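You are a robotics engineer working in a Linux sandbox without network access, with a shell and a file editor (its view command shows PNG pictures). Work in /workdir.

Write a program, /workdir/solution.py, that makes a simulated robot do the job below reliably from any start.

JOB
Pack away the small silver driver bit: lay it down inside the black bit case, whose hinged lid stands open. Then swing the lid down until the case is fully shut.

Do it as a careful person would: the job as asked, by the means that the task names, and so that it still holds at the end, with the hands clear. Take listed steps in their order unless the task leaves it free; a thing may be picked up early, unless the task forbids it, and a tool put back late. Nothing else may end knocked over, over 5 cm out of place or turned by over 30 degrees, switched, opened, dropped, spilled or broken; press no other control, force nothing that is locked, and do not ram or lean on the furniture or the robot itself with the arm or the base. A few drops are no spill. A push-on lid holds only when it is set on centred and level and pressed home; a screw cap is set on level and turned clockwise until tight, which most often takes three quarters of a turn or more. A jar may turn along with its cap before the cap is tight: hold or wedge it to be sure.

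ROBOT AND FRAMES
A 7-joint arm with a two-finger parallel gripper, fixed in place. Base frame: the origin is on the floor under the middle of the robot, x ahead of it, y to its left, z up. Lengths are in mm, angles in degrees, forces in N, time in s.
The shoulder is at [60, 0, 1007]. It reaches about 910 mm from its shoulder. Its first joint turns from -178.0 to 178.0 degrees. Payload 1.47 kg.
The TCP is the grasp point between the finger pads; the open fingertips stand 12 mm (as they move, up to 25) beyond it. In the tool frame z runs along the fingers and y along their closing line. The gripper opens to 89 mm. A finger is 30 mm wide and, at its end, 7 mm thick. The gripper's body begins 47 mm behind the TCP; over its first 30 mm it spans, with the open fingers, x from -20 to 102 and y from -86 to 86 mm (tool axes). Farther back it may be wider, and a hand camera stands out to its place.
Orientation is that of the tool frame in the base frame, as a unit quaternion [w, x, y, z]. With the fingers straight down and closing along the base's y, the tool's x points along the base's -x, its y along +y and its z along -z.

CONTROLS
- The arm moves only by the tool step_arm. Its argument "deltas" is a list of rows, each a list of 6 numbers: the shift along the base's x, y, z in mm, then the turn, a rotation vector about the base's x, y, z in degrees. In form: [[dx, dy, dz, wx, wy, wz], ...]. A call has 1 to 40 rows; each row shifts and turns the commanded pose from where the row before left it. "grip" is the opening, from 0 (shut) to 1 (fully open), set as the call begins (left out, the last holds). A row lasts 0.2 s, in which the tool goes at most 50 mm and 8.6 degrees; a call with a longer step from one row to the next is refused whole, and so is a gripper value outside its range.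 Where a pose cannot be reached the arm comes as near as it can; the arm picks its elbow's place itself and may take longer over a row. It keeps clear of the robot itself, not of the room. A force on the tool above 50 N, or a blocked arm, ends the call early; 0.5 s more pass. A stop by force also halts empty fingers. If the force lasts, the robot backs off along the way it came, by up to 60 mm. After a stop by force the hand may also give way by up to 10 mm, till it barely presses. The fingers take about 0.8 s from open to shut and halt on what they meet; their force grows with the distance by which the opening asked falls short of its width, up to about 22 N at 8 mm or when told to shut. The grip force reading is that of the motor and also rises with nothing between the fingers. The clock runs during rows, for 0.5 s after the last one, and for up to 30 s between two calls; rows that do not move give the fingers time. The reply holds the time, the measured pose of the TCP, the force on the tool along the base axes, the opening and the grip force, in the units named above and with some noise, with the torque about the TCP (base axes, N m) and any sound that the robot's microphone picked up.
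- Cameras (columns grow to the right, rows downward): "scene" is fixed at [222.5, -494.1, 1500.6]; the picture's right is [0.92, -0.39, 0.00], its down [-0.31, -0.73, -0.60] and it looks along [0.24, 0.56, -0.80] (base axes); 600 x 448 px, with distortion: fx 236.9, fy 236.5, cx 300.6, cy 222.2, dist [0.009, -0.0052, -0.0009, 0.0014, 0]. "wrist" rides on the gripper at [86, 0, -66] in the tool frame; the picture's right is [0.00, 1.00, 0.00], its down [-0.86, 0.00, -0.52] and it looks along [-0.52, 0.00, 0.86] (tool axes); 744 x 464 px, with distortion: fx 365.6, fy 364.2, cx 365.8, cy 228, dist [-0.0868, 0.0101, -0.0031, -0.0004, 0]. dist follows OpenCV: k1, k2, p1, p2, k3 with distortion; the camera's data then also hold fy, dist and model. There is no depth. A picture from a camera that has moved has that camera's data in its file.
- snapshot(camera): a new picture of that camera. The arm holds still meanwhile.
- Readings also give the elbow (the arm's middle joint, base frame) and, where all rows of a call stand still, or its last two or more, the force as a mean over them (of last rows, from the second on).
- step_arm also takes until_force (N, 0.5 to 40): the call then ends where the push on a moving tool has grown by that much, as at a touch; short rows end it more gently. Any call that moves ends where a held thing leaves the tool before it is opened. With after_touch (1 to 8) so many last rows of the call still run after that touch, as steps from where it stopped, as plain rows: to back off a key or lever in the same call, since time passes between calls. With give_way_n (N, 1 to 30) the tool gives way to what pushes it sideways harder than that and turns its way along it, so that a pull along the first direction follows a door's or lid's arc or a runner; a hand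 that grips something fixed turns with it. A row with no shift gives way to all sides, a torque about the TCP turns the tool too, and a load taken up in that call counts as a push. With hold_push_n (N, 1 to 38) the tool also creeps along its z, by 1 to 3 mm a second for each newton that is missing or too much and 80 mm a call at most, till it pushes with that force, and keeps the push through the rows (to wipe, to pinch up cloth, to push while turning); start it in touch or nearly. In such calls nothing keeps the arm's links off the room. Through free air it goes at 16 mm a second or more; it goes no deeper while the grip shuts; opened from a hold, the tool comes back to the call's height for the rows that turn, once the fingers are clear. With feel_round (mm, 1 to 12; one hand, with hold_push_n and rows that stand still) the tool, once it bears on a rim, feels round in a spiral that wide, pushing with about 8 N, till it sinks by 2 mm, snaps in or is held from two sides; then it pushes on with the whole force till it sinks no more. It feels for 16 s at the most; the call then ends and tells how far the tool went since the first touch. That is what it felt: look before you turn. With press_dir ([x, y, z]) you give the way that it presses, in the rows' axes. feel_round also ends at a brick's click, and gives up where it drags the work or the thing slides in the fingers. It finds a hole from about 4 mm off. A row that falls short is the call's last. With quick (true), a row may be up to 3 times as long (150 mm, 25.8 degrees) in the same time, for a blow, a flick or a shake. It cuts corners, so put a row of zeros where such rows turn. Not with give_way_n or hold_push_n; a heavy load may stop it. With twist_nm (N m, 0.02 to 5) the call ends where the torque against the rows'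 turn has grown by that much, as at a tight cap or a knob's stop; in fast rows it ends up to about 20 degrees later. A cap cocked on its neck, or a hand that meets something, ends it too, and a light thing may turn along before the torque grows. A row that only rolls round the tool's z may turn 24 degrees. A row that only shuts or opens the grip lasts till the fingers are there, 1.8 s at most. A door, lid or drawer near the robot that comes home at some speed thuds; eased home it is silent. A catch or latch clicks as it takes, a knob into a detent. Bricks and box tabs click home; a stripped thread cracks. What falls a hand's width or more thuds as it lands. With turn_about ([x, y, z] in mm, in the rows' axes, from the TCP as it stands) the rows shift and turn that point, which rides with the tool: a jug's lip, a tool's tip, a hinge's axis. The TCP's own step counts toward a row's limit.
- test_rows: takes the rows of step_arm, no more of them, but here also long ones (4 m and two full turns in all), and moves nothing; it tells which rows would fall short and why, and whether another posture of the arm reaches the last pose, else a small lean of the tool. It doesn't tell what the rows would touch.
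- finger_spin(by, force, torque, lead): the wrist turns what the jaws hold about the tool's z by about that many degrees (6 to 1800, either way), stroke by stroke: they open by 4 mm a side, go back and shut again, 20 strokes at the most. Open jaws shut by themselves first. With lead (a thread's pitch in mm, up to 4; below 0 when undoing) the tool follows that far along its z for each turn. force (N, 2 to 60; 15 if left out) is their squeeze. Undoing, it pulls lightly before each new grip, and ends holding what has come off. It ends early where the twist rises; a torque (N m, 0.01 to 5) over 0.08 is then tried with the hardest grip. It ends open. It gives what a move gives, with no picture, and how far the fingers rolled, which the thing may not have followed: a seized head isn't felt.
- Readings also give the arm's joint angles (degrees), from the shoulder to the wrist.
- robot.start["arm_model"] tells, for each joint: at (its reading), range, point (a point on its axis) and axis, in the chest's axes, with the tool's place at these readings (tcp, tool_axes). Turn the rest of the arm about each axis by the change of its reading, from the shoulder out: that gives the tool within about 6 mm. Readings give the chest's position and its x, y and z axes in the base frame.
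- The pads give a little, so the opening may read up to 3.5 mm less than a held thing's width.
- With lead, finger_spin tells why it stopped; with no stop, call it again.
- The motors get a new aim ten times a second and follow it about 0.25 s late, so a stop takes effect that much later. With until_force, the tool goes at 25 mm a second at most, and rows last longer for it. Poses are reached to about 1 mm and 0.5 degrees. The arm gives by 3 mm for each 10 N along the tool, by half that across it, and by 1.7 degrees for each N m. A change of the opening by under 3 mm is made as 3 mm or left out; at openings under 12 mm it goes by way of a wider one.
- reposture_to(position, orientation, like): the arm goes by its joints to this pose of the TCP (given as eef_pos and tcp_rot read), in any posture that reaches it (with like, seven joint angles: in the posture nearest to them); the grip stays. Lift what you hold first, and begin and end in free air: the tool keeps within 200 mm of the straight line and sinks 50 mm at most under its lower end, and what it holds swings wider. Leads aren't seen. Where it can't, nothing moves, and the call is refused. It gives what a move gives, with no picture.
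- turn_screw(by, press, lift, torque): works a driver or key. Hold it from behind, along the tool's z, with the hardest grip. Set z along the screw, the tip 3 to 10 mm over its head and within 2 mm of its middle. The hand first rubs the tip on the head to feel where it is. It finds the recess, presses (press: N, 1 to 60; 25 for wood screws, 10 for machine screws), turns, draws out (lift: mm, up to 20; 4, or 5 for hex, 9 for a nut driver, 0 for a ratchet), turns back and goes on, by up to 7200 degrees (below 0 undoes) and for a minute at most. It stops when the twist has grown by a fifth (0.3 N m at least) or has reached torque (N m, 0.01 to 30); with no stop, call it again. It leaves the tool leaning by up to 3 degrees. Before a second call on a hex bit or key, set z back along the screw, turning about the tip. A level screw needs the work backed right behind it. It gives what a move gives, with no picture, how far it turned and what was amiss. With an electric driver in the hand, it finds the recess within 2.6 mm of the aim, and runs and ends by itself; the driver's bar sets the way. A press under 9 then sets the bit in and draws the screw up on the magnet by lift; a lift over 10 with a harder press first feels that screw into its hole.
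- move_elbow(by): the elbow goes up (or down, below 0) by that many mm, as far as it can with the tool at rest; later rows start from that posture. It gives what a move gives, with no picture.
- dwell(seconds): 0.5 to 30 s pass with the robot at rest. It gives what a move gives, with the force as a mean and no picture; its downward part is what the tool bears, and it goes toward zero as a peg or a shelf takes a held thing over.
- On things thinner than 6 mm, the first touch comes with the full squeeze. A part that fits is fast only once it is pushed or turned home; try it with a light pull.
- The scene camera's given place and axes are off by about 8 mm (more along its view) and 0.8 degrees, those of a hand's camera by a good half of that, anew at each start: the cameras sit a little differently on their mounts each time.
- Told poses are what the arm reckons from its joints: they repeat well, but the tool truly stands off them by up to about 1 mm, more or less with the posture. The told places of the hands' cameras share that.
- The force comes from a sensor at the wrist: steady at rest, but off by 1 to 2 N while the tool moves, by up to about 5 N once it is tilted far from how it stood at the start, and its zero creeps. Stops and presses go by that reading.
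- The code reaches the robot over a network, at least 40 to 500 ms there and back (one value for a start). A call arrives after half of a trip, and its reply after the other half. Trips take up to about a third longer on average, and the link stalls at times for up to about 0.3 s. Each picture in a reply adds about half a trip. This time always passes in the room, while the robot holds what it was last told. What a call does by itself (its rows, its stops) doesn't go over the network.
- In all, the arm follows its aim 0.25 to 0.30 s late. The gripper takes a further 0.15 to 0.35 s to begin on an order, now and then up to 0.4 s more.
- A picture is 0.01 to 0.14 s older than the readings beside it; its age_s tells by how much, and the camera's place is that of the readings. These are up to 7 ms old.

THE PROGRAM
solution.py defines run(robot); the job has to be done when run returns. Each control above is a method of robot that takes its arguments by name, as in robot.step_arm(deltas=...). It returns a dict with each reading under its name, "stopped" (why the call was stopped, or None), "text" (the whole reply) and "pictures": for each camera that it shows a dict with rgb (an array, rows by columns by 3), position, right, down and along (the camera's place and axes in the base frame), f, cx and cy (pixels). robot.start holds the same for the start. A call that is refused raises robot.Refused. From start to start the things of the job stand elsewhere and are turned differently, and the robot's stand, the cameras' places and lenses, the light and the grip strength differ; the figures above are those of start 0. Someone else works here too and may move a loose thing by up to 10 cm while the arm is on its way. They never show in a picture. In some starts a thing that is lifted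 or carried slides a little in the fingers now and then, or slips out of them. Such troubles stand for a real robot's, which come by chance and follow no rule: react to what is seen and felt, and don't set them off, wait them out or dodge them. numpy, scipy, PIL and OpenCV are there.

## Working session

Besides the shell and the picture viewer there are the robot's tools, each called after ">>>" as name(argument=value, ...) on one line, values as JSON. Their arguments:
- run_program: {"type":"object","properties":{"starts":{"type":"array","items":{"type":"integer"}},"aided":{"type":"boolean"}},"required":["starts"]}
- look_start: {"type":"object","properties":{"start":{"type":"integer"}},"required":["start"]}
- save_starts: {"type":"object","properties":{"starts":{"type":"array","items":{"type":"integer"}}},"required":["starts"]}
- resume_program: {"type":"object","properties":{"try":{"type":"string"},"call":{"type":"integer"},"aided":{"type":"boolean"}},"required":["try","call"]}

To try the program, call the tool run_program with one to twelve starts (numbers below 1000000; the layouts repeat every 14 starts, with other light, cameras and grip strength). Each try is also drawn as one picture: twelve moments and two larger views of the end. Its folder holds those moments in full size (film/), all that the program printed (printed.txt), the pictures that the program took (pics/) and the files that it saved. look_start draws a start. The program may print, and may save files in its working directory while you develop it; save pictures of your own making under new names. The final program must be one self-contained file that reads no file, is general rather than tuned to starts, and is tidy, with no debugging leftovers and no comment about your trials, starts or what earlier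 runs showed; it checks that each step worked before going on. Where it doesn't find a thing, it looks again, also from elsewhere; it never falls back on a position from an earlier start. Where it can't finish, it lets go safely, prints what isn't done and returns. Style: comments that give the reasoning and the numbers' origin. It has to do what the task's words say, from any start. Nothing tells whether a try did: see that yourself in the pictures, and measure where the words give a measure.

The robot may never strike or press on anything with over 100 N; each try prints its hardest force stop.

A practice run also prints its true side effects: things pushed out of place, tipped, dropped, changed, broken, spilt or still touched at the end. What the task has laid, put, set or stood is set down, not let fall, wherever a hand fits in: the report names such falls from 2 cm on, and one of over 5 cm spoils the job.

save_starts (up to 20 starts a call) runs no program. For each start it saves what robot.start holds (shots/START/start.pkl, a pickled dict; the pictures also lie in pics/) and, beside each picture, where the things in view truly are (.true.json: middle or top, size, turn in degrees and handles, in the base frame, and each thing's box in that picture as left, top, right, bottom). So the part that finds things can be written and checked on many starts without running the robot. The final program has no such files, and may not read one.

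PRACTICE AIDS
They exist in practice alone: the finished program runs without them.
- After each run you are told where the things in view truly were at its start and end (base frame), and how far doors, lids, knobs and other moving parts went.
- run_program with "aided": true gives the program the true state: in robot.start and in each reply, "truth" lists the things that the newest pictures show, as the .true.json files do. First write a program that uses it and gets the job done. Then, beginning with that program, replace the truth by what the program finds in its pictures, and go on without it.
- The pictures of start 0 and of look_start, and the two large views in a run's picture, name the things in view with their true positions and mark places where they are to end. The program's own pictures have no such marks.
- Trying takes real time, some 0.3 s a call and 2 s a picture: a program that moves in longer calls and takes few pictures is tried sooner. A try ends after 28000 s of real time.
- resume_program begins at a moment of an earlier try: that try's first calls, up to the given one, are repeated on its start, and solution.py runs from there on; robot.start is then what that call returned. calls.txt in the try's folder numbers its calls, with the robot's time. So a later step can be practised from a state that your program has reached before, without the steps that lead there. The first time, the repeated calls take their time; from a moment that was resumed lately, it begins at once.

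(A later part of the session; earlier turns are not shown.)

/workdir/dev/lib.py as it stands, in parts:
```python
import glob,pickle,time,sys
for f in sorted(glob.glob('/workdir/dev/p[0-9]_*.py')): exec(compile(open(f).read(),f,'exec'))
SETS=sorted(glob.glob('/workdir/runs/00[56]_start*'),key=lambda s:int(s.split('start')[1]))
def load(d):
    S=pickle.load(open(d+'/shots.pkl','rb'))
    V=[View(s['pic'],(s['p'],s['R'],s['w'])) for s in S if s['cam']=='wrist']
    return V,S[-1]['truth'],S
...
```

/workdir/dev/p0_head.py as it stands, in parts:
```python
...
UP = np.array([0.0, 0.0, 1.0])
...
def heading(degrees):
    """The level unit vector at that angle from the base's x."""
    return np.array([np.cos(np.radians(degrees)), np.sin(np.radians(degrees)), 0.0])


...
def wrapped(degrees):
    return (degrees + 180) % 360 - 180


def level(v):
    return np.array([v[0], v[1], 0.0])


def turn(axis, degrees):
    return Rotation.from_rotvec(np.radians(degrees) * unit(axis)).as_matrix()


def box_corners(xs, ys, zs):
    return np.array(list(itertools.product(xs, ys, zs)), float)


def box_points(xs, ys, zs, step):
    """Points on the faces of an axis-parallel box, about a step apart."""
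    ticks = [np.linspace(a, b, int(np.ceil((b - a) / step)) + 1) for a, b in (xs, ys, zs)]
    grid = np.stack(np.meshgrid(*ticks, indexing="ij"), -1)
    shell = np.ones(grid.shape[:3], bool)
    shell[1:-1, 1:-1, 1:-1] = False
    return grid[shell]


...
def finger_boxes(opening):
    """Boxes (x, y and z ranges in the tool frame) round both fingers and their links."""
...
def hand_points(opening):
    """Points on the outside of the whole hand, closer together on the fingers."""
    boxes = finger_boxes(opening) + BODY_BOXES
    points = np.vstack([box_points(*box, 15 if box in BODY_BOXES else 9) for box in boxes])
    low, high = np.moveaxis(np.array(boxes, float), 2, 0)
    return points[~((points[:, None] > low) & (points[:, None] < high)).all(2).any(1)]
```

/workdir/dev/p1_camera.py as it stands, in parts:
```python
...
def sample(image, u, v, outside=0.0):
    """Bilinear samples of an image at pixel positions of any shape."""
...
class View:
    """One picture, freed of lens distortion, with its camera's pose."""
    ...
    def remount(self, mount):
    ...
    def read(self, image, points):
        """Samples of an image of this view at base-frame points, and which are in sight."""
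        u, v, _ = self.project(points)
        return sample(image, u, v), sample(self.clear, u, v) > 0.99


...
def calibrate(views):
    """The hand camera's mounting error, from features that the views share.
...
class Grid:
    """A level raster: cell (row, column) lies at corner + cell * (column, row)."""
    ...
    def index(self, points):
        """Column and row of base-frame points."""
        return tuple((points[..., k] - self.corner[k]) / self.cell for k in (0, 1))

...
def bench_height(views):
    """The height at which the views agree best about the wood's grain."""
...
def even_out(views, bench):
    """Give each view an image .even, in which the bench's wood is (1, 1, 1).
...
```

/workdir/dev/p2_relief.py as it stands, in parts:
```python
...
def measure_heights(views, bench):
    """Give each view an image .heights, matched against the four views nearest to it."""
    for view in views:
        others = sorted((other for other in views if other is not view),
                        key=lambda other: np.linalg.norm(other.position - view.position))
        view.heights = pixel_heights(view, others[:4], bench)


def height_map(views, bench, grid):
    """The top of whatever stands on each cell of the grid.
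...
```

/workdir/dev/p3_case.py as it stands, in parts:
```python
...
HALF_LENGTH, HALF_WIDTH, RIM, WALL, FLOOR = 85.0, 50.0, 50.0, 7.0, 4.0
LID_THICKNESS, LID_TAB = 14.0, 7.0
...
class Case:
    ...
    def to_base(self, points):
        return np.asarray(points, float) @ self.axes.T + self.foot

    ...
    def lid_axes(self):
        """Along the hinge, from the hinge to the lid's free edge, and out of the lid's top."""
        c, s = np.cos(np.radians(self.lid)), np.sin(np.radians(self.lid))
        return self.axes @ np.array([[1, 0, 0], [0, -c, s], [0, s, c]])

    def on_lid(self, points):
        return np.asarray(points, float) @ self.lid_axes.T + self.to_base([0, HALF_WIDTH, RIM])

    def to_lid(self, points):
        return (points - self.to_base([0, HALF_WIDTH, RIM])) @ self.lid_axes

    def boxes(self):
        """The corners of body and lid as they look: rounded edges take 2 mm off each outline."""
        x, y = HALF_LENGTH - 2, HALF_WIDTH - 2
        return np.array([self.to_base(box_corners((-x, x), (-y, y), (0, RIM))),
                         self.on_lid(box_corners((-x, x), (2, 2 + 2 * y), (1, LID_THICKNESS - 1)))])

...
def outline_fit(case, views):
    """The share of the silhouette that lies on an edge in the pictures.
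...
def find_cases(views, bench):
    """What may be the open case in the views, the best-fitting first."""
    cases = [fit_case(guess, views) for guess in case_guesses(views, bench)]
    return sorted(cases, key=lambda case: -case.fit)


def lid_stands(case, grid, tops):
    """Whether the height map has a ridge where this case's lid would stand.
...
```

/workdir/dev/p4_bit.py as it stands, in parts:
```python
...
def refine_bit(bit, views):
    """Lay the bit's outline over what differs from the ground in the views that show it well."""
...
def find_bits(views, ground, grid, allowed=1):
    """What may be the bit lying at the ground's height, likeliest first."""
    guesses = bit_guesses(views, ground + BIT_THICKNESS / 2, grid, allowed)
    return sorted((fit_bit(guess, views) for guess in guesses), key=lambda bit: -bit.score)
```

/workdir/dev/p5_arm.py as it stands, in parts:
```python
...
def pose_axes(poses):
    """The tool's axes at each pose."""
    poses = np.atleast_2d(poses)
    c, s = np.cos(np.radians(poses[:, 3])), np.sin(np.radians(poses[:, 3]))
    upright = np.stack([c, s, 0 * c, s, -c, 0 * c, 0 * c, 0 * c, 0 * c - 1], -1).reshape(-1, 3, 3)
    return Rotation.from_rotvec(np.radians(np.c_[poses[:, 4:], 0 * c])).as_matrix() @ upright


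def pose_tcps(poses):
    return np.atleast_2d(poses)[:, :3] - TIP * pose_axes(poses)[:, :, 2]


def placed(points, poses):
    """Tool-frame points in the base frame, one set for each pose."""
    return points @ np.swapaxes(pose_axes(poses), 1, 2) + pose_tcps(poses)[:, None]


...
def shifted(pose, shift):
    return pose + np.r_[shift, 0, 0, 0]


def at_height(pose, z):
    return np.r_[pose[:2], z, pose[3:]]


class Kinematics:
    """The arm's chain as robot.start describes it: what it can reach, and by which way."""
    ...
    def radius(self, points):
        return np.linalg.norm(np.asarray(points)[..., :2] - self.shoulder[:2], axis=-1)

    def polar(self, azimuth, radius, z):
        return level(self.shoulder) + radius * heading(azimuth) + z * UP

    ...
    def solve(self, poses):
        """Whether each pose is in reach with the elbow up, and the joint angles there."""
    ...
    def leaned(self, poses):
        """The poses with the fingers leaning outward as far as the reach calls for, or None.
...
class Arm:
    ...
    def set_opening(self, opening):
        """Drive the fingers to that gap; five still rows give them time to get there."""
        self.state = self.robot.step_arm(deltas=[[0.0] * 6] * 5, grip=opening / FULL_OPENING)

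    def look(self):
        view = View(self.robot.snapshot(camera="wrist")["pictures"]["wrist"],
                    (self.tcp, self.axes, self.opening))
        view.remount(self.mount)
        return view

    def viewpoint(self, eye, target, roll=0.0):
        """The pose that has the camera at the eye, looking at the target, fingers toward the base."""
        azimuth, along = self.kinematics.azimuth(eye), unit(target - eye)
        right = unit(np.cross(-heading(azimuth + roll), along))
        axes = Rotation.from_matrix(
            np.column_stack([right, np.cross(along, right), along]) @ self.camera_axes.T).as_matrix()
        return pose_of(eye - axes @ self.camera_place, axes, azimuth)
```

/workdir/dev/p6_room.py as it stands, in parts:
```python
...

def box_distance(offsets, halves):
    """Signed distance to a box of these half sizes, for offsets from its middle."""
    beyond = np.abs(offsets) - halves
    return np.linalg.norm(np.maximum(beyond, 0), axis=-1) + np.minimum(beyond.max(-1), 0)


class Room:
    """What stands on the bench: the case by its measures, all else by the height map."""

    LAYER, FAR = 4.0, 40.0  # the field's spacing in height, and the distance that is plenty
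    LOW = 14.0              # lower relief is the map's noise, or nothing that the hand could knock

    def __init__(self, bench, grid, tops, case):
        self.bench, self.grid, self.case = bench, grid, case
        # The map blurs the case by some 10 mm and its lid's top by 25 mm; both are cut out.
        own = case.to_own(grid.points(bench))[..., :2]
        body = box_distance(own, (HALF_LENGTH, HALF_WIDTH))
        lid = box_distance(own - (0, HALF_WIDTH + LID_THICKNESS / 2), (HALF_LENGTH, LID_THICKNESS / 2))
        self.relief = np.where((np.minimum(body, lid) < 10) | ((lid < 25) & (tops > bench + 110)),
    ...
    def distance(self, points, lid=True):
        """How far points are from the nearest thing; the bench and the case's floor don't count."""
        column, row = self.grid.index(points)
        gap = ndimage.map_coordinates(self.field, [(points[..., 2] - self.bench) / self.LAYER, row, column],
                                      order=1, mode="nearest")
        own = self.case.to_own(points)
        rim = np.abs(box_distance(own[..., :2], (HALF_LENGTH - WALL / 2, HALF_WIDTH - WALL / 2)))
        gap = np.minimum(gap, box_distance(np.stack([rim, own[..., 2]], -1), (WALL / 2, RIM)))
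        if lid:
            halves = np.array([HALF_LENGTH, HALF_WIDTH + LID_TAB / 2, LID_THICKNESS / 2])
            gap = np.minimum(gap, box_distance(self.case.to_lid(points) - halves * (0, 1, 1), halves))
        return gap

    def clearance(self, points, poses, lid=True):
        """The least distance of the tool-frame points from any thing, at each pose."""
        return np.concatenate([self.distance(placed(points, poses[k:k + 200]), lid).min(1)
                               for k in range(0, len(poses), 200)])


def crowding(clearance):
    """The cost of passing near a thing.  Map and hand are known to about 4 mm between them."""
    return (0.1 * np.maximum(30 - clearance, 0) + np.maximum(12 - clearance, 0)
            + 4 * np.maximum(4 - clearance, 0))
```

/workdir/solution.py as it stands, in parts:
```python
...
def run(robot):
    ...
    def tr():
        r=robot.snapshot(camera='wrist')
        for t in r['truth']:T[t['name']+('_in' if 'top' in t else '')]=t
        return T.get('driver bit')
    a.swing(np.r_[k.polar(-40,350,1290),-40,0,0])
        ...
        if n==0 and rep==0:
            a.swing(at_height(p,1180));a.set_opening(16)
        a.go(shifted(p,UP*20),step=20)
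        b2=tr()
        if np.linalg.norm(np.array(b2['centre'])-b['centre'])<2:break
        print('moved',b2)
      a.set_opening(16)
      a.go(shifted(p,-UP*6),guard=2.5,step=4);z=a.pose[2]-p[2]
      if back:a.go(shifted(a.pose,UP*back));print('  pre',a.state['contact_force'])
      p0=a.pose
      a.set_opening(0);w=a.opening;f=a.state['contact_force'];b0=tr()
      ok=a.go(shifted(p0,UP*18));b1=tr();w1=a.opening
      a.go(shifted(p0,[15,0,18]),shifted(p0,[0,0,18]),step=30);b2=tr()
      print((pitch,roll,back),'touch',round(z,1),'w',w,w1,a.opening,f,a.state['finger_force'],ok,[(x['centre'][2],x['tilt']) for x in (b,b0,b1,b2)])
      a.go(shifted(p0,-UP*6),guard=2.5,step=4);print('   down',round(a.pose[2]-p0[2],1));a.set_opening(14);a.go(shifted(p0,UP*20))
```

```bash
cd /workdir/dev; python3 - <<'E'
s=open('p6_room.py').read()
s=s.replace("LOW = 14.0              # lower relief is the map's noise, or nothing that the hand could knock","LOW = 20.0              # lower relief is mostly shadow, which the map draws as a swell")
open('p6_room.py','w').write(s)
E
cat > p7_plan.py <<'E'


# ------------------------------------------------------------------ planning

OVER_LID = 190.0        # a fingertip height that clears the upright lid (157 mm) with the bit in hand
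MOST_TWIST = 160.0      # of the hand's bearing from straight outward: the last joint stops at 175
RELEASE_OPENING = 14.0  # smaller openings are reached by way of a wider one


@dataclass
class Grasp:
    pose: np.ndarray
    opening: float
    pitch: float
    roll: float
    held: np.ndarray  # points round the held bit in the tool frame, with room for it to slide


def choices(*ranges):
    """Every combination of the values, as one array for each range."""
    return np.array(list(itertools.product(*ranges)), float).T


def lowest_point(poses, opening):
    """The height of the fingers' lowest corner at each pose."""
    corners = np.vstack([box_corners(*box) for box in finger_boxes(opening)])
    return placed(corners, poses)[..., 2].min(1)


def standing_poses(kinematics, spots, yaws, pitches, rolls, opening):
    """Poses with the fingers standing on the ground at each spot, and which are in reach.

    Pitch tilts the hand along the fingers' width, with their +x corner going
    down; roll tilts it along their closing line.
    """
    azimuth = kinematics.azimuth(spots)
    twist = wrapped(yaws - azimuth)
    c, s = np.cos(np.radians(yaws)), np.sin(np.radians(yaws))
    poses = np.c_[spots, azimuth + twist, rolls * c - pitches * s, rolls * s + pitches * c]
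    poses[:, 2] += spots[:, 2] - lowest_point(poses, opening)
    return poses, kinematics.solve(poses)[0] & (np.abs(twist) < MOST_TWIST)


def way_up(kinematics, room, pose):
    """The stops from a pose among the things to the free air: straight up, then up and inward."""
    gate = kinematics.polar(kinematics.azimuth(pose), min(kinematics.radius(pose), 480),
                            kinematics.shoulder[2] + 250)
    return at_height(pose, max(pose[2], room.bench + OVER_LID)), np.r_[gate, pose[3], 0, 0]


def cheapest(kinematics, room, points, poses, costs, tries=15):
    """Index and cost of the best pose, counting how near things come on the way to it.

    An infinite cost marks a pose that is out of the question.
    """
    at_pose, usable = costs.copy(), np.isfinite(costs)
    if usable.any():
        at_pose[usable] += crowding(room.clearance(points, poses[usable]))
    best, least = None, np.inf
    for k in np.argsort(at_pose)[:tries]:
        if at_pose[k] >= least:
            break
        route = kinematics.route(poses[k], *way_up(kinematics, room, poses[k]))
        total = np.inf if route is None else costs[k] + crowding(room.clearance(points, route).min())
        if total < least:
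            best, least = k, total
    return best, least


def plan_grasp(kinematics, room, bit):
    """How to pinch the bit across its shank: upright and in the middle, as far as there is room.

    The pads must reach below the shank's widest line, 3 mm over the ground.
    Pitch doesn't hinder that, but a roll of over 8 degrees lifts one pad too far.
    Fingers that are a little askew turn the bit square as they shut.
    """
    side, skew, slide, pitch, roll = choices((0, 180), (0, -12, 12), (0, -5, 5, -10, 10),
                                             range(-28, 29, 7), (0, -4, 4, -7, 7))
    # A pitched hand grips with its low corner, so that is what goes to the shank's middle.
    along = slide - np.clip(pitch, -8, 8) * np.cos(np.radians(side))
    spots = bit.centre - UP * BIT_THICKNESS / 2 + np.outer(along, heading(bit.yaw))
    costs = 0.2 * np.abs(skew) + 0.25 * np.abs(slide) + 0.25 * np.abs(pitch) + 0.15 * roll ** 2
    best, least = None, np.inf
    for opening, extra in ((20.0, 0), (15.0, 2 + np.abs(skew))):
        poses, usable = standing_poses(kinematics, spots, bit.yaw + side + skew, pitch, roll, opening)
        k, cost = cheapest(kinematics, room, hand_points(opening), poses, np.where(usable, costs + extra, np.inf))
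        if cost < least:
            around = box_points((-BIT_SHANK / 2 - 5, BIT_LENGTH - BIT_SHANK / 2 + 5), (-4, 4), (-3, 4), 8)
            square = turn(UP, bit.yaw + skew[k])
            held = (around @ square.T + bit.centre - pose_tcps(poses[k])) @ pose_axes(poses[k])[0]
            best, least = Grasp(poses[k], opening, pitch[k], roll[k], held), cost
            best.info = (opening, side[k], skew[k], slide[k], pitch[k], roll[k], round(cost, 1))
    return best


def plan_place(kinematics, room, grasp):
    """The pose at which to lay the held bit on the case's floor, well clear of lid and walls."""
    case = room.case
    x, y, yaw, nod, roll = choices((0, -25, 25), (0, -7, -14), range(0, 360, 15), (0, -8, 8), (0, -7, 7, -14, 14))
    spots = case.to_base(np.c_[x, y, np.full(len(x), FLOOR)])
    poses, usable = standing_poses(kinematics, spots, case.yaw + yaw, grasp.pitch + nod, roll, RELEASE_OPENING)
    # The bit should lie level as it is let go, and be turned little on its way.
    costs = (0.04 * np.abs(x) + 0.05 * np.abs(y) + 0.3 * np.abs(nod) + 0.1 * np.abs(roll)
             + 0.015 * np.abs(poses[:, 3] - grasp.pose[3]))
    points = np.vstack([hand_points(RELEASE_OPENING), grasp.held])
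    k, cost = cheapest(kinematics, room, points, poses, np.where(usable, costs, np.inf))
    print('place', None if k is None else (x[k], y[k], yaw[k], nod[k], roll[k], round(cost, 1), room.clearance(points, poses[k:k+1]).round(1)))
    return None if k is None else poses[k]


def plan_carry(kinematics, room, grasp, start, place):
    """The height at which to carry the bit: as low as is clear, so that a slip is a short fall."""
    points = np.vstack([hand_points(BIT_THICKNESS), grasp.held])

    def cost(z):
        route = kinematics.route(at_height(start, z), at_height(place, z))
        return np.inf if route is None else crowding(room.clearance(points, route).min()) + 0.02 * z

    return min(room.bench + np.arange(RIM + 15, OVER_LID + 31, 15), key=cost)


def lid_swing(kinematics, case, along, radius, yaw):
    """Poses at which the shut fingers just touch the lid's top, from upright to nearly shut."""
    lids = [replace(case, lid=angle) for angle in np.linspace(case.lid, 10, 11)]
    poses = np.array([np.r_[lid.on_lid([along, radius, LID_THICKNESS]), yaw, 0, 0] for lid in lids])
    fingers = hand_points(0.0)
    fingers = fingers[fingers[:, 2] > -20]
    for _ in range(2):  # leaning moves the touching point, and that changes the lean
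        poses = kinematics.leaned(poses)
        if poses is None:
            return None, lids
        for pose, lid, points in zip(poses, lids, placed(fingers, poses)):
            own = lid.to_lid(points)
            pose[:3] += lid.lid_axes[:, 2] * (LID_THICKNESS - own[own[:, 1] < 2 * HALF_WIDTH + 4, 2].min())
    return kinematics.leaned(poses), lids


def plan_push(kinematics, room):
    """Poses for pushing the lid over, the first of them 18 mm behind it.

    The fingers push 25 mm below the lid's free edge, near its middle: there the
    hand's body stays above the lid, and the last press falls within the case's foot.
    """
    case, points = room.case, hand_points(0.0)
    body = points[points[:, 2] <= -20]
    best, least = None, np.inf
    for along, twist in itertools.product((0, -35, 35), range(-150, 151, 30)):
        swing, lids = lid_swing(kinematics, case, along, 2 * HALF_WIDTH - 25, kinematics.azimuth(case.foot) + twist)
        if swing is None:
            continue
        behind = shifted(swing[0], 18 * case.lid_axes[:, 2])
        entry = kinematics.route(behind, *way_up(kinematics, room, behind))
        if entry is None:
            continue
        gap = min(room.clearance(points, entry).min(), room.clearance(points, swing, lid=False).min(),
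                  *(lid.distance_to_lid(near).min() for lid, near in zip(lids, placed(body, swing))))
        cost = crowding(gap) + 0.03 * abs(along) + 0.003 * abs(twist) + 0.1 * np.linalg.norm(entry[0, 4:])
        if cost < least:
            best, least = np.vstack([entry[0], swing]), cost
            info = (along, twist, round(gap, 1), round(cost, 1), np.linalg.norm(entry[0, 4:]).round())
    print('push', info)
    return best
E
python3 - <<'E'
s=open('/workdir/dev/p6_room.py').read()
i=s.index('def box_distance');j=s.index('class Room')
bd=s[i:j];s=s[:i]+s[j:]
s=s.replace('''        if lid:
            halves = np.array([HALF_LENGTH, HALF_WIDTH + LID_TAB / 2, LID_THICKNESS / 2])
            gap = np.minimum(gap, box_distance(self.case.to_lid(points) - halves * (0, 1, 1), halves))
        return gap
''','''        return np.minimum(gap, self.case.distance_to_lid(points)) if lid else gap
''')
s=s.replace('''    """The cost of passing near a thing.  Map and hand are known to about 4 mm between them."""
    return (0.1 * np.maximum(30 - clearance, 0) + np.maximum(12 - clearance, 0)
            + 4 * np.maximum(4 - clearance, 0))''','''    """The cost of passing near a thing.  The map is good to about 4 mm and draws things too wide."""
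    cost = 0.1 * np.maximum(30 - clearance, 0) + np.maximum(10 - clearance, 0) + 3 * np.maximum(4 - clearance, 0)
    return np.where(clearance > -4, cost, np.inf)''')
open('/workdir/dev/p6_room.py','w').write(s)
s=open('/workdir/dev/p0_head.py').read()
s=s.replace('def box_points',bd+'def box_points')
open('/workdir/dev/p0_head.py','w').write(s)
s=open('/workdir/dev/p3_case.py').read()
s=s.replace('''    def boxes(self):''','''    def distance_to_lid(self, points):
        halves = np.array([HALF_LENGTH, HALF_WIDTH + LID_TAB / 2, LID_THICKNESS / 2])
        return box_distance(self.to_lid(points) - halves * (0, 1, 1), halves)

    def boxes(self):''')
open('/workdir/dev/p3_case.py','w').write(s)
s=open('/workdir/dev/p7_plan.py').read()
s=s.replace("round(cost, 1)","round(float(cost), 1)")
open('/workdir/dev/p7_plan.py','w').write(s)
E
cat > /tmp/t.py <<'E'
exec(open('/workdir/dev/lib.py').read())
np.set_printoptions(legacy='1.25',suppress=True)
st=pickle.load(open('/workdir/shots/19/start.pkl','rb'));k=Kinematics(st)
R=pickle.load(open('rooms.pkl','rb'))
for i in range(14):
    c,h,foot,yaw,bc,by=R[i];g=Grid(c,400,3);case=Case(foot,yaw);room=Room(915.,g,h,case);bit=Bit(bc,by)
    if i==7:
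        for p,r in ((0,0),(10,0),(-20,0),(0,6),(0,-10),(0,14),(0,7),(0,-8),(14,5),(-14,-7)):
            ps,_=standing_poses(k,np.array([[*bc[:2],915.]]),np.array([by+180]),np.array([p*1.]),np.array([r*1.]),16)
            print((p,r),case.distance_to_lid(placed(hand_points(16),ps)).min().round(1),end='; ')
        print()
    t=time.time();G=plan_grasp(k,room,bit);t1=time.time()
    print('layout',i,G and (G.info,room.clearance(hand_points(G.opening),G.pose[None]).round(1)))
    if G:
        P=plan_place(k,room,G);t2=time.time();z=plan_carry(k,room,G,G.pose,P);t3=time.time();L=plan_push(k,room)
        print('   carry',z-915,np.round([t1-t,t2-t1,t3-t2,time.time()-t3],1))
E
python3 /tmp/t.py
```

```text
layout 0 ((20.0, 180.0, 0.0, 0.0, 0.0, 0.0, 0.8), array([21.9]))
place (0.0, -7.0, 270.0, 8.0, 0.0, 5.2, array([11.7]))
push (0, 0, 18.0, 1.2, 0.0)
   carry 80.0 [0.7 1.2 0.4 2.2]
layout 1 ((20.0, 0.0, 12.0, 10.0, 14.0, 0.0, 11.0), array([9.5]))
place (0.0, 0.0, 270.0, 0.0, 0.0, 5.5, array([8.5]))
push (0, 0, 17.7, 1.2, 0.0)
   carry 80.0 [1.1 1.1 0.4 2.3]
layout 2 ((20.0, 0.0, 0.0, 0.0, 7.0, 0.0, 3.2), array([15.3]))
place (0.0, 0.0, 300.0, 0.0, 0.0, 14.3, array([3.3]))
push (0, 0, 17.5, 1.2, 0.0)
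   carry 125.0 [0.9 1.1 0.4 2.2]
layout 3 ((20.0, 0.0, 0.0, 0.0, 0.0, 0.0, 0.1), array([29.]))
place (0.0, 0.0, 285.0, 8.0, 0.0, 12.5, array([6.1]))
push (0, 0, 18.0, 1.2, 0.0)
   carry 80.0 [0.9 1.1 0.4 2.3]
layout 4 ((15.0, 0.0, 0.0, -10.0, 0.0, -7.0, 32.7), array([1.]))
place (0.0, -7.0, 180.0, 0.0, -7.0, 22.7, array([0.9]))
push (0, 0, 16.0, 1.9, 5.0)
   carry 200.0 [0.8 1.1 0.3 3.2]
layout 5 ((20.0, 180.0, -12.0, 0.0, 0.0, 0.0, 4.9), array([9.5]))
place (0.0, -7.0, 270.0, 8.0, 0.0, 6.4, array([11.7]))
push (0, 0, 18.0, 1.2, 0.0)
   carry 80.0 [0.8 1.1 0.3 2.2]
layout 6 ((20.0, 0.0, 0.0, 0.0, 0.0, 0.0, 1.8), array([11.6]))
place (0.0, 0.0, 240.0, 8.0, 0.0, 10.1, array([5.9]))
push (0, 0, 15.1, 2.5, 10.0)
   carry 125.0 [1.  1.1 0.2 3.9]
(0, 0) 10.6; (10, 0) -6.7; (-20, 0) 14.2; (0, 6) 2.6; (0, -10) 14.0; (0, 14) -5.4; (0, 7) 0.5; (0, -8) 12.4; (14, 5) -7.0; (-14, -7) 26.5; 
layout 7 ((20.0, 180.0, 0.0, 0.0, 0.0, 0.0, 1.9), array([10.6]))
place (0.0, -7.0, 270.0, 8.0, 0.0, 4.7, array([11.7]))
push (0, 0, 18.0, 1.4, 2.0)
   carry 200.0 [1.2 0.8 0.4 3.2]
layout 8 ((20.0, 0.0, -12.0, 0.0, 7.0, 0.0, 6.5), array([9.6]))
place (0.0, 0.0, 300.0, 0.0, 0.0, 11.5, array([4.2]))
push (0, 0, 18.0, 1.2, 0.0)
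   carry 170.0 [1.  1.  0.5 2.1]
layout 9 ((20.0, 180.0, 0.0, -10.0, 0.0, 0.0, 4.4), array([10.8]))
place (0.0, -14.0, 285.0, 0.0, 0.0, 12.4, array([5.2]))
push (0, 0, 15.3, 2.1, 7.0)
   carry 125.0 [0.8 1.1 0.5 3.8]
layout 10 ((20.0, 180.0, 0.0, 0.0, 0.0, 0.0, 1.8), array([12.2]))
place (0.0, -7.0, 270.0, 8.0, 0.0, 6.4, array([11.7]))
push (0, 0, 17.6, 1.2, 0.0)
   carry 185.0 [0.9 1.  0.4 2.7]
layout 11 ((20.0, 180.0, 0.0, -10.0, 7.0, -4.0, 11.6), array([7.3]))
place (0.0, -7.0, 270.0, 0.0, 0.0, 3.9, array([10.5]))
push (0, 0, 18.0, 1.2, 0.0)
   carry 80.0 [0.9 1.1 0.3 2.1]
layout 12 ((20.0, 0.0, 0.0, 0.0, 0.0, 0.0, 1.9), array([11.3]))
place (0.0, 0.0, 285.0, 8.0, 0.0, 10.0, array([6.1]))
push (0, 0, 17.6, 1.2, 0.0)
   carry 80.0 [0.7 1.1 0.2 2.6]
layout 13 ((20.0, 180.0, 0.0, 0.0, 0.0, 0.0, 2.9), array([9.2]))
place (0.0, -7.0, 285.0, 8.0, -7.0, 7.1, array([8.5]))
push (0, 0, 17.9, 1.2, 0.0)
   carry 80.0 [1.1 1.2 0.2 2.3]
```

```bash
cd /workdir/dev; python3 - <<'E'
s=open('p7_plan.py').read()
s=s.replace('''MOST_TWIST = 160.0      # of the hand's bearing from straight outward: the last joint stops at 175
RELEASE_OPENING = 14.0  #''','''RELEASE_OPENING = 12.5  #''')
s=s.replace('''    twist = wrapped(yaws - azimuth)
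''','').replace("poses = np.c_[spots, azimuth + twist,","poses = np.c_[spots, azimuth + wrapped(yaws - azimuth),")
s=s.replace('''    return poses, kinematics.solve(poses)[0] & (np.abs(twist) < MOST_TWIST)
''','''    reached, joints = kinematics.solve(poses)
    return poses, reached & (np.abs(joints[:, 6]) < kinematics.range[6, 1] - 10)
''')
s=s.replace('''    x, y, yaw, nod, roll = choices((0, -25, 25), (0, -7, -14), range(0, 360, 15), (0, -8, 8), (0, -7, 7, -14, 14))
''','''    x, y, yaw, nod, roll = choices((0, -25, 25), (6, 0, -6, -12), range(180, 361, 10),
                                   (0, -6, 6, -12, 12), range(-15, 16, 5))
''')
s=s.replace("0.25 * np.abs(pitch) + 0.15","0.2 * np.abs(pitch - 7) + 0.15")
open('p7_plan.py','w').write(s)
E
python3 /tmp/t.py | grep -v push
cat > p8_job.py <<'E'


# ------------------------------------------------------------------- the job

class Setback(Exception):
    """A step didn't work, or things are no longer where they were seen."""


# The camera's stations round a spot: outward, sideways, and the picture's roll.
# Turning the camera between pictures is what makes its mounting error show.
RING = ((0, 170, 30), (-120, 130, 15), (-180, 0, 0), (-120, -130, -15), (0, -170, -30),
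        (50, -60, -10), (50, 60, 10))
EYE_HEIGHT = 365.0  # over the shoulder: about as high as the arm holds the camera over the bench
TRAVEL_GUARD, TOUCH = 6.0, 2.5  # N; the force reading is off by up to 2 N while moving


class Job:
    def __init__(self, robot):
        self.arm = Arm(robot)
        self.kinematics = self.arm.kinematics
        self.high_views = []  # the latest pictures from above, for calibration and for the wood's colour
        self.bench = self.room = self.bit = None

    # ---- looking

    def look_from(self, eye, target, roll):
        """A picture from high up; a station that is out of reach is drawn in toward the base."""
        inward = -heading(self.kinematics.azimuth(eye))
        for pull in range(0, 400, 20):
            pose = self.arm.viewpoint(eye + pull * inward, target, roll)
            if self.kinematics.solve(pose[None])[0][0]:
                break
        self.arm.swing(pose)
        self.high_views = self.high_views[-11:] + [self.arm.look()]
        return self.high_views[-1]

    def gauge(self):
        """Calibrate the camera and measure the bench's height with the pictures from above."""
        self.arm.mount = calibrate(self.high_views)
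        for view in self.high_views:
            view.remount(self.arm.mount)
        self.bench = bench_height(self.high_views)
        even_out(self.high_views, self.bench)

    def search(self):
        """Sweep the camera round the robot, following the pale bench, until the case is found."""
        arm, polar, shoulder = self.arm, self.kinematics.polar, self.kinematics.shoulder[2]
        start = float(self.kinematics.azimuth(arm.tcp))
        arm.go(at_height(arm.pose, max(arm.pose[2], shoulder + 250)), step=30)
        arm.swing(np.r_[polar(start, 350, shoulder + 280), start, 0, 0])
        start, views = np.clip(start, -60, 60), {}
        while True:
            ends = [k for k in ((min(views) - 1, max(views) + 1) if views else (0,)) if abs(start + 20 * k) < 115]
            if not ends:
                raise Setback("the open case is nowhere to be seen")
            # The picture's right half looks on toward lower azimuths, its left half toward higher.
            k = ends[0] if len(ends) == 1 else max(
                ends, key=lambda k: np.array_split(views[k - np.sign(k)].grey, 2, axis=1)[k < 0].mean())
            near, far = ((500, 620), (570, 570))[k % 2]
            views[k] = self.look_from(polar(start + 20 * k, near, shoulder + EYE_HEIGHT),
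                                      polar(start + 20 * k, far, shoulder - 90), 15 * (k % 3 - 1))
            if len(views) >= 5:
                self.gauge()
                recent = self.high_views[-7:]
                cases = find_cases(recent, self.bench)
                if cases and cases[0].fit > 0.6:
                    bits = find_bits(recent, self.bench, Grid(cases[0].foot, 350, 1.25))
                    return cases[0].foot, bits[0].centre if bits and bits[0].score > 0.6 else cases[0].foot

    def ring(self, spot):
        out = heading(self.kinematics.azimuth(spot))
        eye = level(spot) + UP * (self.kinematics.shoulder[2] + EYE_HEIGHT)
        target = level(spot) + UP * self.bench - 30 * out  # keeps the spot clear of the fingers
        return [self.look_from(eye + a * out + b * np.cross(UP, out), target, roll) for a, b, roll in RING]

    def survey(self, spot):
        """Photograph the surroundings of the spot afresh; map them and find the case and the bit."""
        views = self.ring(spot)
        self.gauge()
        measure_heights(views, self.bench)
        grid = Grid(spot, 420, 3)
        tops = height_map(views, self.bench, grid)
        cases = [case for case in find_cases(views, self.bench) if case.fit > 0.5 and lid_stands(case, grid, tops)]
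        if not cases:
            raise Setback("the open case isn't where it was")
        self.room = Room(self.bench, grid, tops, cases[0])
        fine = Grid(spot, 330, 1.25)
        low = sample(self.room.relief, *grid.index(fine.points(0.0))) < Room.LOW
        bits = find_bits(views, self.bench, fine, low)
        print("bits", [round(b.score, 2) for b in bits[:3]], "case", round(cases[0].fit, 2), "bench", self.bench, self.arm.mount.round(1))
        self.bit = refine_bit(bits[0], views) if bits and bits[0].score > 0.6 else None
        LOG("survey", self, views)

    def glance(self):
        """A picture from wherever the hand is."""
        view = self.arm.look()
        even_out(self.high_views + [view], self.bench)
        return view

    def bit_near(self, views, spot, ground, reach):
        """The bit, if the pictures show it within reach of the spot."""
        grid = Grid(spot, reach + 45, 0.8)
        near = np.linalg.norm(level_offsets(grid.points(ground), spot), axis=-1) < reach
        bits = find_bits(views, ground, grid, near)
        print("  near", [round(b.score, 2) for b in bits[:3]])
        return refine_bit(bits[0], views) if bits and bits[0].score > 0.4 else None

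    # ---- moving

    def travel(self, *stops):
        if not self.arm.go(*stops, guard=TRAVEL_GUARD):
            raise Setback("the hand was stopped on its way")

    def rise(self):
        """Straight up out of the things, then on into the free air."""
        self.arm.go(*way_up(self.kinematics, self.room, self.arm.pose), step=20)

    def touch_down(self, pose, force=TOUCH):
        """Lower the fingers to the ground that the pose stands on; gives how far over the pose they stop."""
        self.arm.go(shifted(pose, -6 * UP), guard=force, step=5)
        return self.arm.pose[2] - pose[2]

    @property
    def holding(self):
        # The shank is 6.4 to 7.3 mm wide and the pads give by up to 3.5 mm; empty fingers read 0.
        return 2.0 < self.arm.opening < 9.0

    # ---- the steps

    def pick_up(self):
        arm, bit = self.arm, self.bit
        grasp = plan_grasp(self.kinematics, self.room, bit)
        place = grasp and plan_place(self.kinematics, self.room, grasp)
        if place is None:
            raise Setback("there is no room for the hand at the bit or in the case")
        print("grasp", grasp.info)
        over, gate = way_up(self.kinematics, self.room, grasp.pose)
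        arm.swing(gate)
        arm.set_opening(grasp.opening)
        for stop in (over, shifted(grasp.pose, 35 * UP)):
            self.travel(stop)
            view = self.glance()
            LOG("glance", self, [view])
            seen = self.bit_near([view], bit.centre, self.bench, 25)
            if seen is None:
                raise Setback("the bit isn't where it was")
            print("  shift", (seen.centre - bit.centre).round(1), round(wrapped(seen.yaw - bit.yaw), 1))
        across = heading(bit.yaw + 90)
        grasp.pose = shifted(grasp.pose, across * ((seen.centre - bit.centre) @ across))
        self.travel(shifted(grasp.pose, 20 * UP))
        short = self.touch_down(grasp.pose)
        print("  touch", round(short, 1))
        if short > 4:
            raise Setback("the fingers were stopped short of the bench")
        # A slight press keeps the lower fingertip on the bench while it shuts.
        arm.go(shifted(arm.pose, -(1 + 0.25 * abs(grasp.roll)) * UP))
        arm.set_opening(0)
        print("  width", arm.opening)
        if not self.holding:
            raise Setback("the fingers shut on nothing")
        return grasp, place

    def lay_down(self, grasp, place):
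        arm = self.arm
        z = plan_carry(self.kinematics, self.room, grasp, grasp.pose, place)
        self.travel(at_height(grasp.pose, z))
        LOG("glance", self, [self.glance()])
        self.travel(at_height(place, z))
        LOG("glance", self, [self.glance()])
        self.travel(shifted(place, 20 * UP))
        short = self.touch_down(place)
        print("  lay", round(short, 1), arm.opening)
        LOG("glance", self, [self.glance()])
        arm.set_opening(RELEASE_OPENING)
        views = []
        for z in (110, OVER_LID):
            arm.go(at_height(place, self.bench + z))
            views.append(self.glance())
        LOG("laid", self, views)
        print("  in case", self.bit_near(views, place[:3], self.bench + FLOOR, 30))

    def shut_lid(self):
        arm, case = self.arm, self.room.case
        push = plan_push(self.kinematics, self.room)
        if push is None:
            raise Setback("there is no room for the hand behind the lid")
        over, gate = way_up(self.kinematics, self.room, push[0])
        self.rise()
        arm.swing(gate)
        arm.set_opening(0)
        self.travel(over)
        LOG("glance", self, [self.glance()])
        self.travel(*push)
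        top = self.bench + RIM + LID_THICKNESS
        home = shifted(push[-1], (top - lowest_point(push[-1], 0.0)[0]) * UP)
        print("  lid", round(self.touch_down(home, 8.0), 1), arm.state["contact_force"])
        self.rise()
        view = self.look_from(level(case.foot) + UP * (self.kinematics.shoulder[2] + EYE_HEIGHT) - 60 * heading(self.kinematics.azimuth(case.foot)), case.foot, 0)
        even_out(self.high_views, self.bench)
        LOG("shut", self, [view])
        print("  shut fit", outline_fit(replace(case, lid=0), [view]), outline_fit(case, [view]))


def level_offsets(points, spot):
    return (points - spot)[..., :2]


def run(robot):
    job = Job(robot)
    case, bit = job.search()
    job.survey((case + bit) / 2)
    for _ in range(3):
        try:
            job.lay_down(*job.pick_up())
            break
        except Setback as setback:
            print("SETBACK", setback)
            if job.holding:
                return
            job.rise()
            job.arm.set_opening(FULL_OPENING)
            job.survey((job.room.case.foot + job.bit.centre) / 2)
    job.shut_lid()
E
cat > devrun.py <<'E'
# dev wrapper: logs truth changes and stores views
import glob,pickle,time
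_REC=[];_T={}
def LOG(tag,job,views):
    rec=dict(tag=tag,truth=dict(_T),mount=job.arm.mount,bench=job.bench,case=job.room and vars(job.room.case),bit=job.bit and vars(job.bit),
        views=[(v._pic,v.hand,(v.rgb[200,300]+1e-3)/(v.even[200,300]+1e-5) if False else float(0)) for v in views])
    rec['views']=[(v._pic,v.hand,v.rgb.reshape(-1,3).mean(0)/v.even.reshape(-1,3).mean(0)) for v in views]
    _REC.append(rec)
    if tag=='survey' and 'bit case_in' in _T and job.room:
        tc=_T['bit case_in'];c=job.room.case;s='  ERR case %s %.1f lid %.1f'%((c.foot[:2]-tc['top'][:2]).round(1),wrapped(c.yaw-tc['yaw']),c.lid)
        tb=_T.get('driver bit')
        if tb and job.bit: s+=' bit %s %.1f'%((job.bit.centre+6.5*heading(job.bit.yaw)-tb['centre'])[:2].round(1),wrapped(job.bit.yaw-tb['yaw']))
        print(s)
for f in sorted(glob.glob('/workdir/dev/p[0-9]_*.py')): exec(compile(open(f).read(),f,'exec'))
np.set_printoptions(legacy='1.25',suppress=True)
_init=View.__init__
def _i(self,picture,hand=None): _init(self,picture,hand);self._pic=picture
View.__init__=_i
class Proxy:
    def __init__(s,r): s.r=r;s.start=r.start;s.Refused=r.Refused;s.n=0;s.p=None;s.t=0;s.note(r.start,'start')
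    def note(s,r,name):
        if 'eef_pos' in r: s.p=r['eef_pos'];s.t=r['clock']
        for l in (r.get('text') or '').split('\n'):
            if 'heard' in l or 'reach' in l: print('   [%d %s] %s'%(s.n,name,l[:150]))
        if r.get('stopped') and 'as was asked' not in r['stopped']: print('   [%d] STOP'%s.n,r['stopped'][:200],s.p)
        seen=set()
        for t in r.get('truth') or []:
            k=t['name']+('_in' if 'top' in t else '')
            if k in ('battery pack',) or 'centre' not in t: _T[k]=t;continue
            o=_T.get(k)
            if o and 'centre' in o and k not in('bit case lid',) and np.linalg.norm(np.subtract(o['centre'],t['centre']))>4:
                if k!='driver bit' or np.linalg.norm(np.subtract(t['centre'],s.p))>45: print('   [%d t=%s] MOVED'%(s.n,s.t),k,o['centre'],o.get('yaw'),'->',t['centre'],t.get('yaw'),'tcp',s.p)
            _T[k]=t
    def __getattr__(s,name):
        f=getattr(s.r,name)
        def g(**k):
            r=f(**k);s.n+=1;s.note(r,name);return r
        return g
_run=run
def run(robot):
    try: _run(Proxy(robot))
    finally: pickle.dump(_REC,open('rec.pkl','wb'))
E
echo "exec(compile(open('/workdir/dev/devrun.py').read(),'devrun','exec'))" > ../solution.py; df -h /workdir | tail -1
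```

```text
layout 0 ((20.0, 0.0, 0.0, 0.0, 7.0, 0.0, 1.3), array([17.4]))
place (0.0, 6.0, 300.0, 6.0, 0.0, 7.5, array([8.4]))
   carry 95.0 [0.7 3.2 0.5 2.1]
layout 1 ((20.0, 0.0, 12.0, 10.0, 14.0, 0.0, 8.9), array([9.5]))
place (0.0, 6.0, 280.0, 0.0, 0.0, 3.8, array([11.2]))
   carry 80.0 [1.1 2.6 0.3 2.2]
layout 2 ((20.0, 0.0, 0.0, 0.0, 7.0, 0.0, 1.5), array([15.3]))
place (0.0, 6.0, 300.0, 6.0, 0.0, 8.8, array([8.4]))
   carry 95.0 [0.9 2.5 0.4 2.2]
layout 3 ((20.0, 0.0, 0.0, 0.0, 7.0, 0.0, 0.0), array([37.8]))
place (0.0, 6.0, 300.0, 6.0, 0.0, 9.5, array([8.4]))
   carry 95.0 [1.  2.6 0.4 2.3]
layout 4 ((15.0, 0.0, 0.0, -10.0, 7.0, -7.0, 31.9), array([1.2]))
place (0.0, 6.0, 230.0, 12.0, 5.0, 12.0, array([5.7]))
   carry 200.0 [0.9 2.7 0.3 3.2]
layout 5 ((20.0, 0.0, 0.0, 10.0, 7.0, 0.0, 4.4), array([11.3]))
place (0.0, 6.0, 260.0, 6.0, 0.0, 4.6, array([10.2]))
   carry 80.0 [0.9 2.7 0.2 2.3]
layout 6 ((20.0, 0.0, 0.0, 0.0, 7.0, 0.0, 1.5), array([14.6]))
place (0.0, 6.0, 240.0, 6.0, 0.0, 7.0, array([8.4]))
   carry 95.0 [1.1 2.7 0.2 4. ]
(0, 0) 10.6; (10, 0) -6.7; (-20, 0) 14.2; (0, 6) 2.6; (0, -10) 14.0; (0, 14) -5.4; (0, 7) 0.5; (0, -8) 12.4; (14, 5) -7.0; (-14, -7) 26.5; 
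layout 7 ((20.0, 0.0, 0.0, 0.0, 7.0, 0.0, 1.6), array([13.8]))
place (0.0, 6.0, 300.0, 6.0, 0.0, 8.9, array([8.4]))
   carry 200.0 [1.1 2.  0.5 3.3]
layout 8 ((20.0, 0.0, 0.0, 5.0, 14.0, 0.0, 4.5), array([11.1]))
place (0.0, 6.0, 250.0, 0.0, 0.0, 4.7, array([9.8]))
   carry 185.0 [1.1 2.3 0.6 2.2]
layout 9 ((20.0, 180.0, 0.0, 0.0, 14.0, 0.0, 3.2), array([11.9]))
place (0.0, 0.0, 250.0, 0.0, 5.0, 4.3, array([8.7]))
   carry 95.0 [0.8 2.7 0.1 3.7]
layout 10 ((20.0, 180.0, 0.0, 0.0, 7.0, 0.0, 1.6), array([14.1]))
place (0.0, 0.0, 260.0, 6.0, 0.0, 5.5, array([10.]))
   carry 200.0 [1.  2.2 0.4 2.6]
layout 11 ((20.0, 180.0, 0.0, -10.0, 7.0, -4.0, 9.8), array([7.3]))
place (0.0, -6.0, 280.0, 0.0, 0.0, 4.5, array([9.4]))
   carry 80.0 [0.9 2.9 0.3 2.1]
layout 12 ((20.0, 0.0, 0.0, 0.0, 7.0, 0.0, 1.8), array([11.5]))
place (0.0, 6.0, 300.0, 6.0, 0.0, 6.9, array([8.4]))
   carry 95.0 [0.8 2.5 0.3 2.7]
layout 13 ((20.0, 180.0, 0.0, 0.0, 7.0, 0.0, 1.9), array([11.1]))
place (0.0, 0.0, 280.0, 6.0, 0.0, 3.8, array([10.7]))
   carry 80.0 [1.1 2.6 0.1 2.2]
/dev/vda        252G  2.0G   80G   3% /
```

>>> run_program(starts=[100,101,102], aided=true)

```text
start 100: the program crashed; ended at 25 s after 17 calls; force stops 0; side effects: none; picture: runs/014_start100/film.png
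truly, at the start (base frame, mm): driver bit middle [330.0, -483.0, 918.0], turned 98.0 degrees; bit case top [530.0, -361.0, 919.0], turned -40.0 degrees; bit case lid middle [567.0, -317.0, 1016.0], turned to 90.1 degrees (shut 0.0, open 105.0)
truly, at the end (base frame, mm): driver bit middle [330.0, -483.0, 918.0], turned 98.0 degrees; bit case top [530.0, -361.0, 919.0], turned -40.0 degrees; bit case lid middle [567.0, -317.0, 1016.0], turned to 90.1 degrees (shut 0.0, open 105.0); bit case middle [530.0, -361.0, 940.0], turned -40.0 degrees; pack five release button middle [366.0, -562.0, 982.0], slid to -0.0 (shut 0.0, open 4.0); pack four release button middle [356.0, -558.0, 948.0], slid to -0.0 (shut 0.0, open 4.0); battery pack middle [326.0, -596.0, 990.0], turned -140.0 degrees; timber wedge middle [705.0, -270.0, 944.0], turned -131.0 degrees
truly, parts that move: bit case lid turns from 0 (shut) to 105 (open) degrees: 90.1 at the start, 90.1 to 90.1 on the way, 90.1 at the end; pack five release button slides from 0 (shut) to 4 (open) mm: -0 at the start, -0 to -0 on the way, -0 at the end; pack four release button slides from 0 (shut) to 4 (open) mm: -0 at the start, -0 to -0 on the way, -0 at the end; spray trigger turns from 0 (shut) to 20 (open) degrees: -0 at the start, -0 to -0 on the way, -0 at the end; router switch slides from 0 (shut) to 12 (open) mm: 0 at the start, 0 to 0 on the way, 0 at the end
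Traceback (most recent call last):
  File "devrun", line 41, in run
  File "/workdir/dev/p8_job.py", line 211, in run
    job.survey((case + bit) / 2)
    ~~~~~~~~~~^^^^^^^^^^^^^^^^^^
  File "/workdir/dev/p8_job.py", line 78, in survey
    views = self.ring(spot)
  File "/workdir/dev/p8_job.py", line 74, in ring
    return [self.look_from(eye + a * out + b * np.cross(UP, out), target, roll) for a, b, roll in RING]
            ~~~~~~~~~~~~~~^^^^^^^^^^^^^^^^^^^^^^^^^^^^^^^^^^^^^^^^^^^^^^^^^^^^^
  File "/workdir/dev/p8_job.py", line 33, in look_from
    self.arm.swing(pose)
    ~~~~~~~~~~~~~~^^^^^^
  File "/workdir/dev/p5_arm.py", line 171, in swing
    self.state = self.robot.reposture_to(position=pose_tcps(pose)[0].tolist(),
                 ~~~~~~~~~~~~~~~~~~~~~~~^^^^^^^^^^^^^^^^^^^^^^^^^^^^^^^^^^^^^^
  File "devrun", line 37, in g
Refused: it found no way there; nothing moved

start 101: the program crashed; ended at 26 s after 17 calls; force stops 0; side effects: none; picture: runs/014_start101/film.png
truly, at the start (base frame, mm): driver bit middle [361.0, -375.0, 918.0], turned 103.0 degrees; bit case top [513.0, -309.0, 919.0], turned -77.0 degrees; bit case lid middle [568.0, -296.0, 1016.0], turned to 90.1 degrees (shut 0.0, open 105.0); bit case middle [513.0, -309.0, 940.0], turned -77.0 degrees; pack five release button middle [366.0, -492.0, 982.0], slid to -0.0 (shut 0.0, open 4.0); pack four release button middle [357.0, -487.0, 948.0], slid to -0.0 (shut 0.0, open 4.0); battery pack middle [326.0, -526.0, 990.0], turned -140.0 degrees; spray trigger middle [203.0, -589.0, 1155.0], turned to -0.0 degrees (shut 0.0, open 20.0); timber wedge middle [705.0, -200.0, 944.0], turned -131.0 degrees; battery pack middle [322.0, -527.0, 940.0], turned -131.0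 degrees; battery charger middle [527.0, -519.0, 944.0], turned -135.0 degrees
truly, at the end (base frame, mm): driver bit middle [361.0, -375.0, 918.0], turned 103.0 degrees; bit case top [513.0, -309.0, 919.0], turned -77.0 degrees; bit case lid middle [568.0, -296.0, 1016.0], turned to 90.1 degrees (shut 0.0, open 105.0); bit case middle [513.0, -309.0, 940.0], turned -77.0 degrees; timber wedge middle [705.0, -200.0, 944.0], turned -131.0 degrees; pack five release button middle [366.0, -492.0, 982.0], slid to -0.0 (shut 0.0, open 4.0)
truly, parts that move: bit case lid turns from 0 (shut) to 105 (open) degrees: 90.1 at the start, 90.1 to 90.1 on the way, 90.1 at the end; pack five release button slides from 0 (shut) to 4 (open) mm: -0 at the start, -0 to -0 on the way, -0 at the end; pack four release button slides from 0 (shut) to 4 (open) mm: -0 at the start, -0 to -0 on the way, -0 at the end; spray trigger turns from 0 (shut) to 20 (open) degrees: -0 at the start, -0 to -0 on the way, -0 at the end; pack one release button slides from 0 (shut) to 4 (open) mm: -0 at the start, -0 to -0 on the way, -0 at the end; router bit turns from 0 (shut) to 360 (open) degrees: 0 at the start, 0 to 0 on the way, 0 at the end; router switch slides from 0 (shut) to 12 (open) mm: 0 at the start, 0 to 0 on the way, 0 at the end
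Traceback (most recent call last):
  File "devrun", line 41, in run
  File "/workdir/dev/p8_job.py", line 211, in run
    job.survey((case + bit) / 2)
    ~~~~~~~~~~^^^^^^^^^^^^^^^^^^
  File "/workdir/dev/p8_job.py", line 78, in survey
    views = self.ring(spot)
  File "/workdir/dev/p8_job.py", line 74, in ring
    return [self.look_from(eye + a * out + b * np.cross(UP, out), target, roll) for a, b, roll in RING]
            ~~~~~~~~~~~~~~^^^^^^^^^^^^^^^^^^^^^^^^^^^^^^^^^^^^^^^^^^^^^^^^^^^^^
  File "/workdir/dev/p8_job.py", line 33, in look_from
    self.arm.swing(pose)
    ~~~~~~~~~~~~~~^^^^^^
  File "/workdir/dev/p5_arm.py", line 171, in swing
    self.state = self.robot.reposture_to(position=pose_tcps(pose)[0].tolist(),
                 ~~~~~~~~~~~~~~~~~~~~~~~^^^^^^^^^^^^^^^^^^^^^^^^^^^^^^^^^^^^^^
  File "devrun", line 37, in g
Refused: it found no way there; nothing moved

start 102: the program crashed; ended at 51 s after 27 calls; force stops 0; side effects: none; picture: runs/014_start102/film.png
truly, at the start (base frame, mm): driver bit middle [481.0, -526.0, 918.0], turned 34.0 degrees; bit case top [521.0, -337.0, 919.0], turned -135.0 degrees; bit case lid middle [561.0, -378.0, 1016.0], turned to 90.1 degrees (shut 0.0, open 105.0)
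truly, at the end (base frame, mm): driver bit middle [481.0, -526.0, 918.0], turned 34.0 degrees; bit case top [521.0, -337.0, 919.0], turned -135.0 degrees; bit case lid middle [561.0, -378.0, 1016.0], turned to 90.1 degrees (shut 0.0, open 105.0); pack five release button middle [402.0, -527.0, 982.0], slid to -0.0 (shut 0.0, open 4.0); bit case middle [521.0, -337.0, 940.0], turned -135.0 degrees; battery pack middle [361.0, -561.0, 990.0], turned -140.0 degrees; pack four release button middle [392.0, -522.0, 948.0], slid to -0.0 (shut 0.0, open 4.0); spray trigger middle [238.0, -625.0, 1155.0], turned to -0.0 degrees (shut 0.0, open 20.0); battery charger middle [563.0, -554.0, 944.0], turned -135.0 degrees; battery pack middle [357.0, -562.0, 940.0], turned -131.0 degrees; drill guide middle [721.0, -601.0, 974.0], turned -135.0 degrees; timber wedge middle [741.0, -235.0, 944.0], turned -131.0 degrees; hand sander middle [804.0, -370.0, 984.0], turned -130.0 degrees; flat carpenter pencil middle [626.0, -718.0, 1007.0], turned -135.0 degrees
truly, parts that move: bit case lid turns from 0 (shut) to 105 (open) degrees: 90.1 at the start, 90.1 to 90.1 on the way, 90.1 at the end; pack five release button slides from 0 (shut) to 4 (open) mm: -0 at the start, -0 to -0 on the way, -0 at the end; pack four release button slides from 0 (shut) to 4 (open) mm: -0 at the start, -0 to -0 on the way, -0 at the end; spray trigger turns from 0 (shut) to 20 (open) degrees: -0 at the start, -0 to -0 on the way, -0 at the end; router switch slides from 0 (shut) to 12 (open) mm: 0 at the start, 0 to 0 on the way, 0 at the end; pack one release button slides from 0 (shut) to 4 (open) mm: -0 at the start, -0 to -0 on the way, -0 at the end
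bits [0.77, 0.45, 0.45] case 0.81 bench 912.5 [ 1.1  1.6 -4.2 -0.2 -0.   0.1]
  ERR case [-0.4  2. ] -0.2 lid 91.0 bit [0.3 0.8] 0.2
place (0.0, 6.0, 230.0, 6.0, 0.0, 11.0, array([4.5]))
grasp (15.0, 0.0, 0.0, -10.0, 7.0, -7.0, 30.6)
Traceback (most recent call last):
  File "devrun", line 41, in run
  File "/workdir/dev/p8_job.py", line 214, in run
    job.lay_down(*job.pick_up())
                  ~~~~~~~~~~~^^
  File "/workdir/dev/p8_job.py", line 138, in pick_up
    arm.swing(gate)
    ~~~~~~~~~^^^^^^
  File "/workdir/dev/p5_arm.py", line 171, in swing
    self.state = self.robot.reposture_to(position=pose_tcps(pose)[0].tolist(),
                 ~~~~~~~~~~~~~~~~~~~~~~~^^^^^^^^^^^^^^^^^^^^^^^^^^^^^^^^^^^^^^
  File "devrun", line 37, in g
Refused: it found no way there; nothing moved
```

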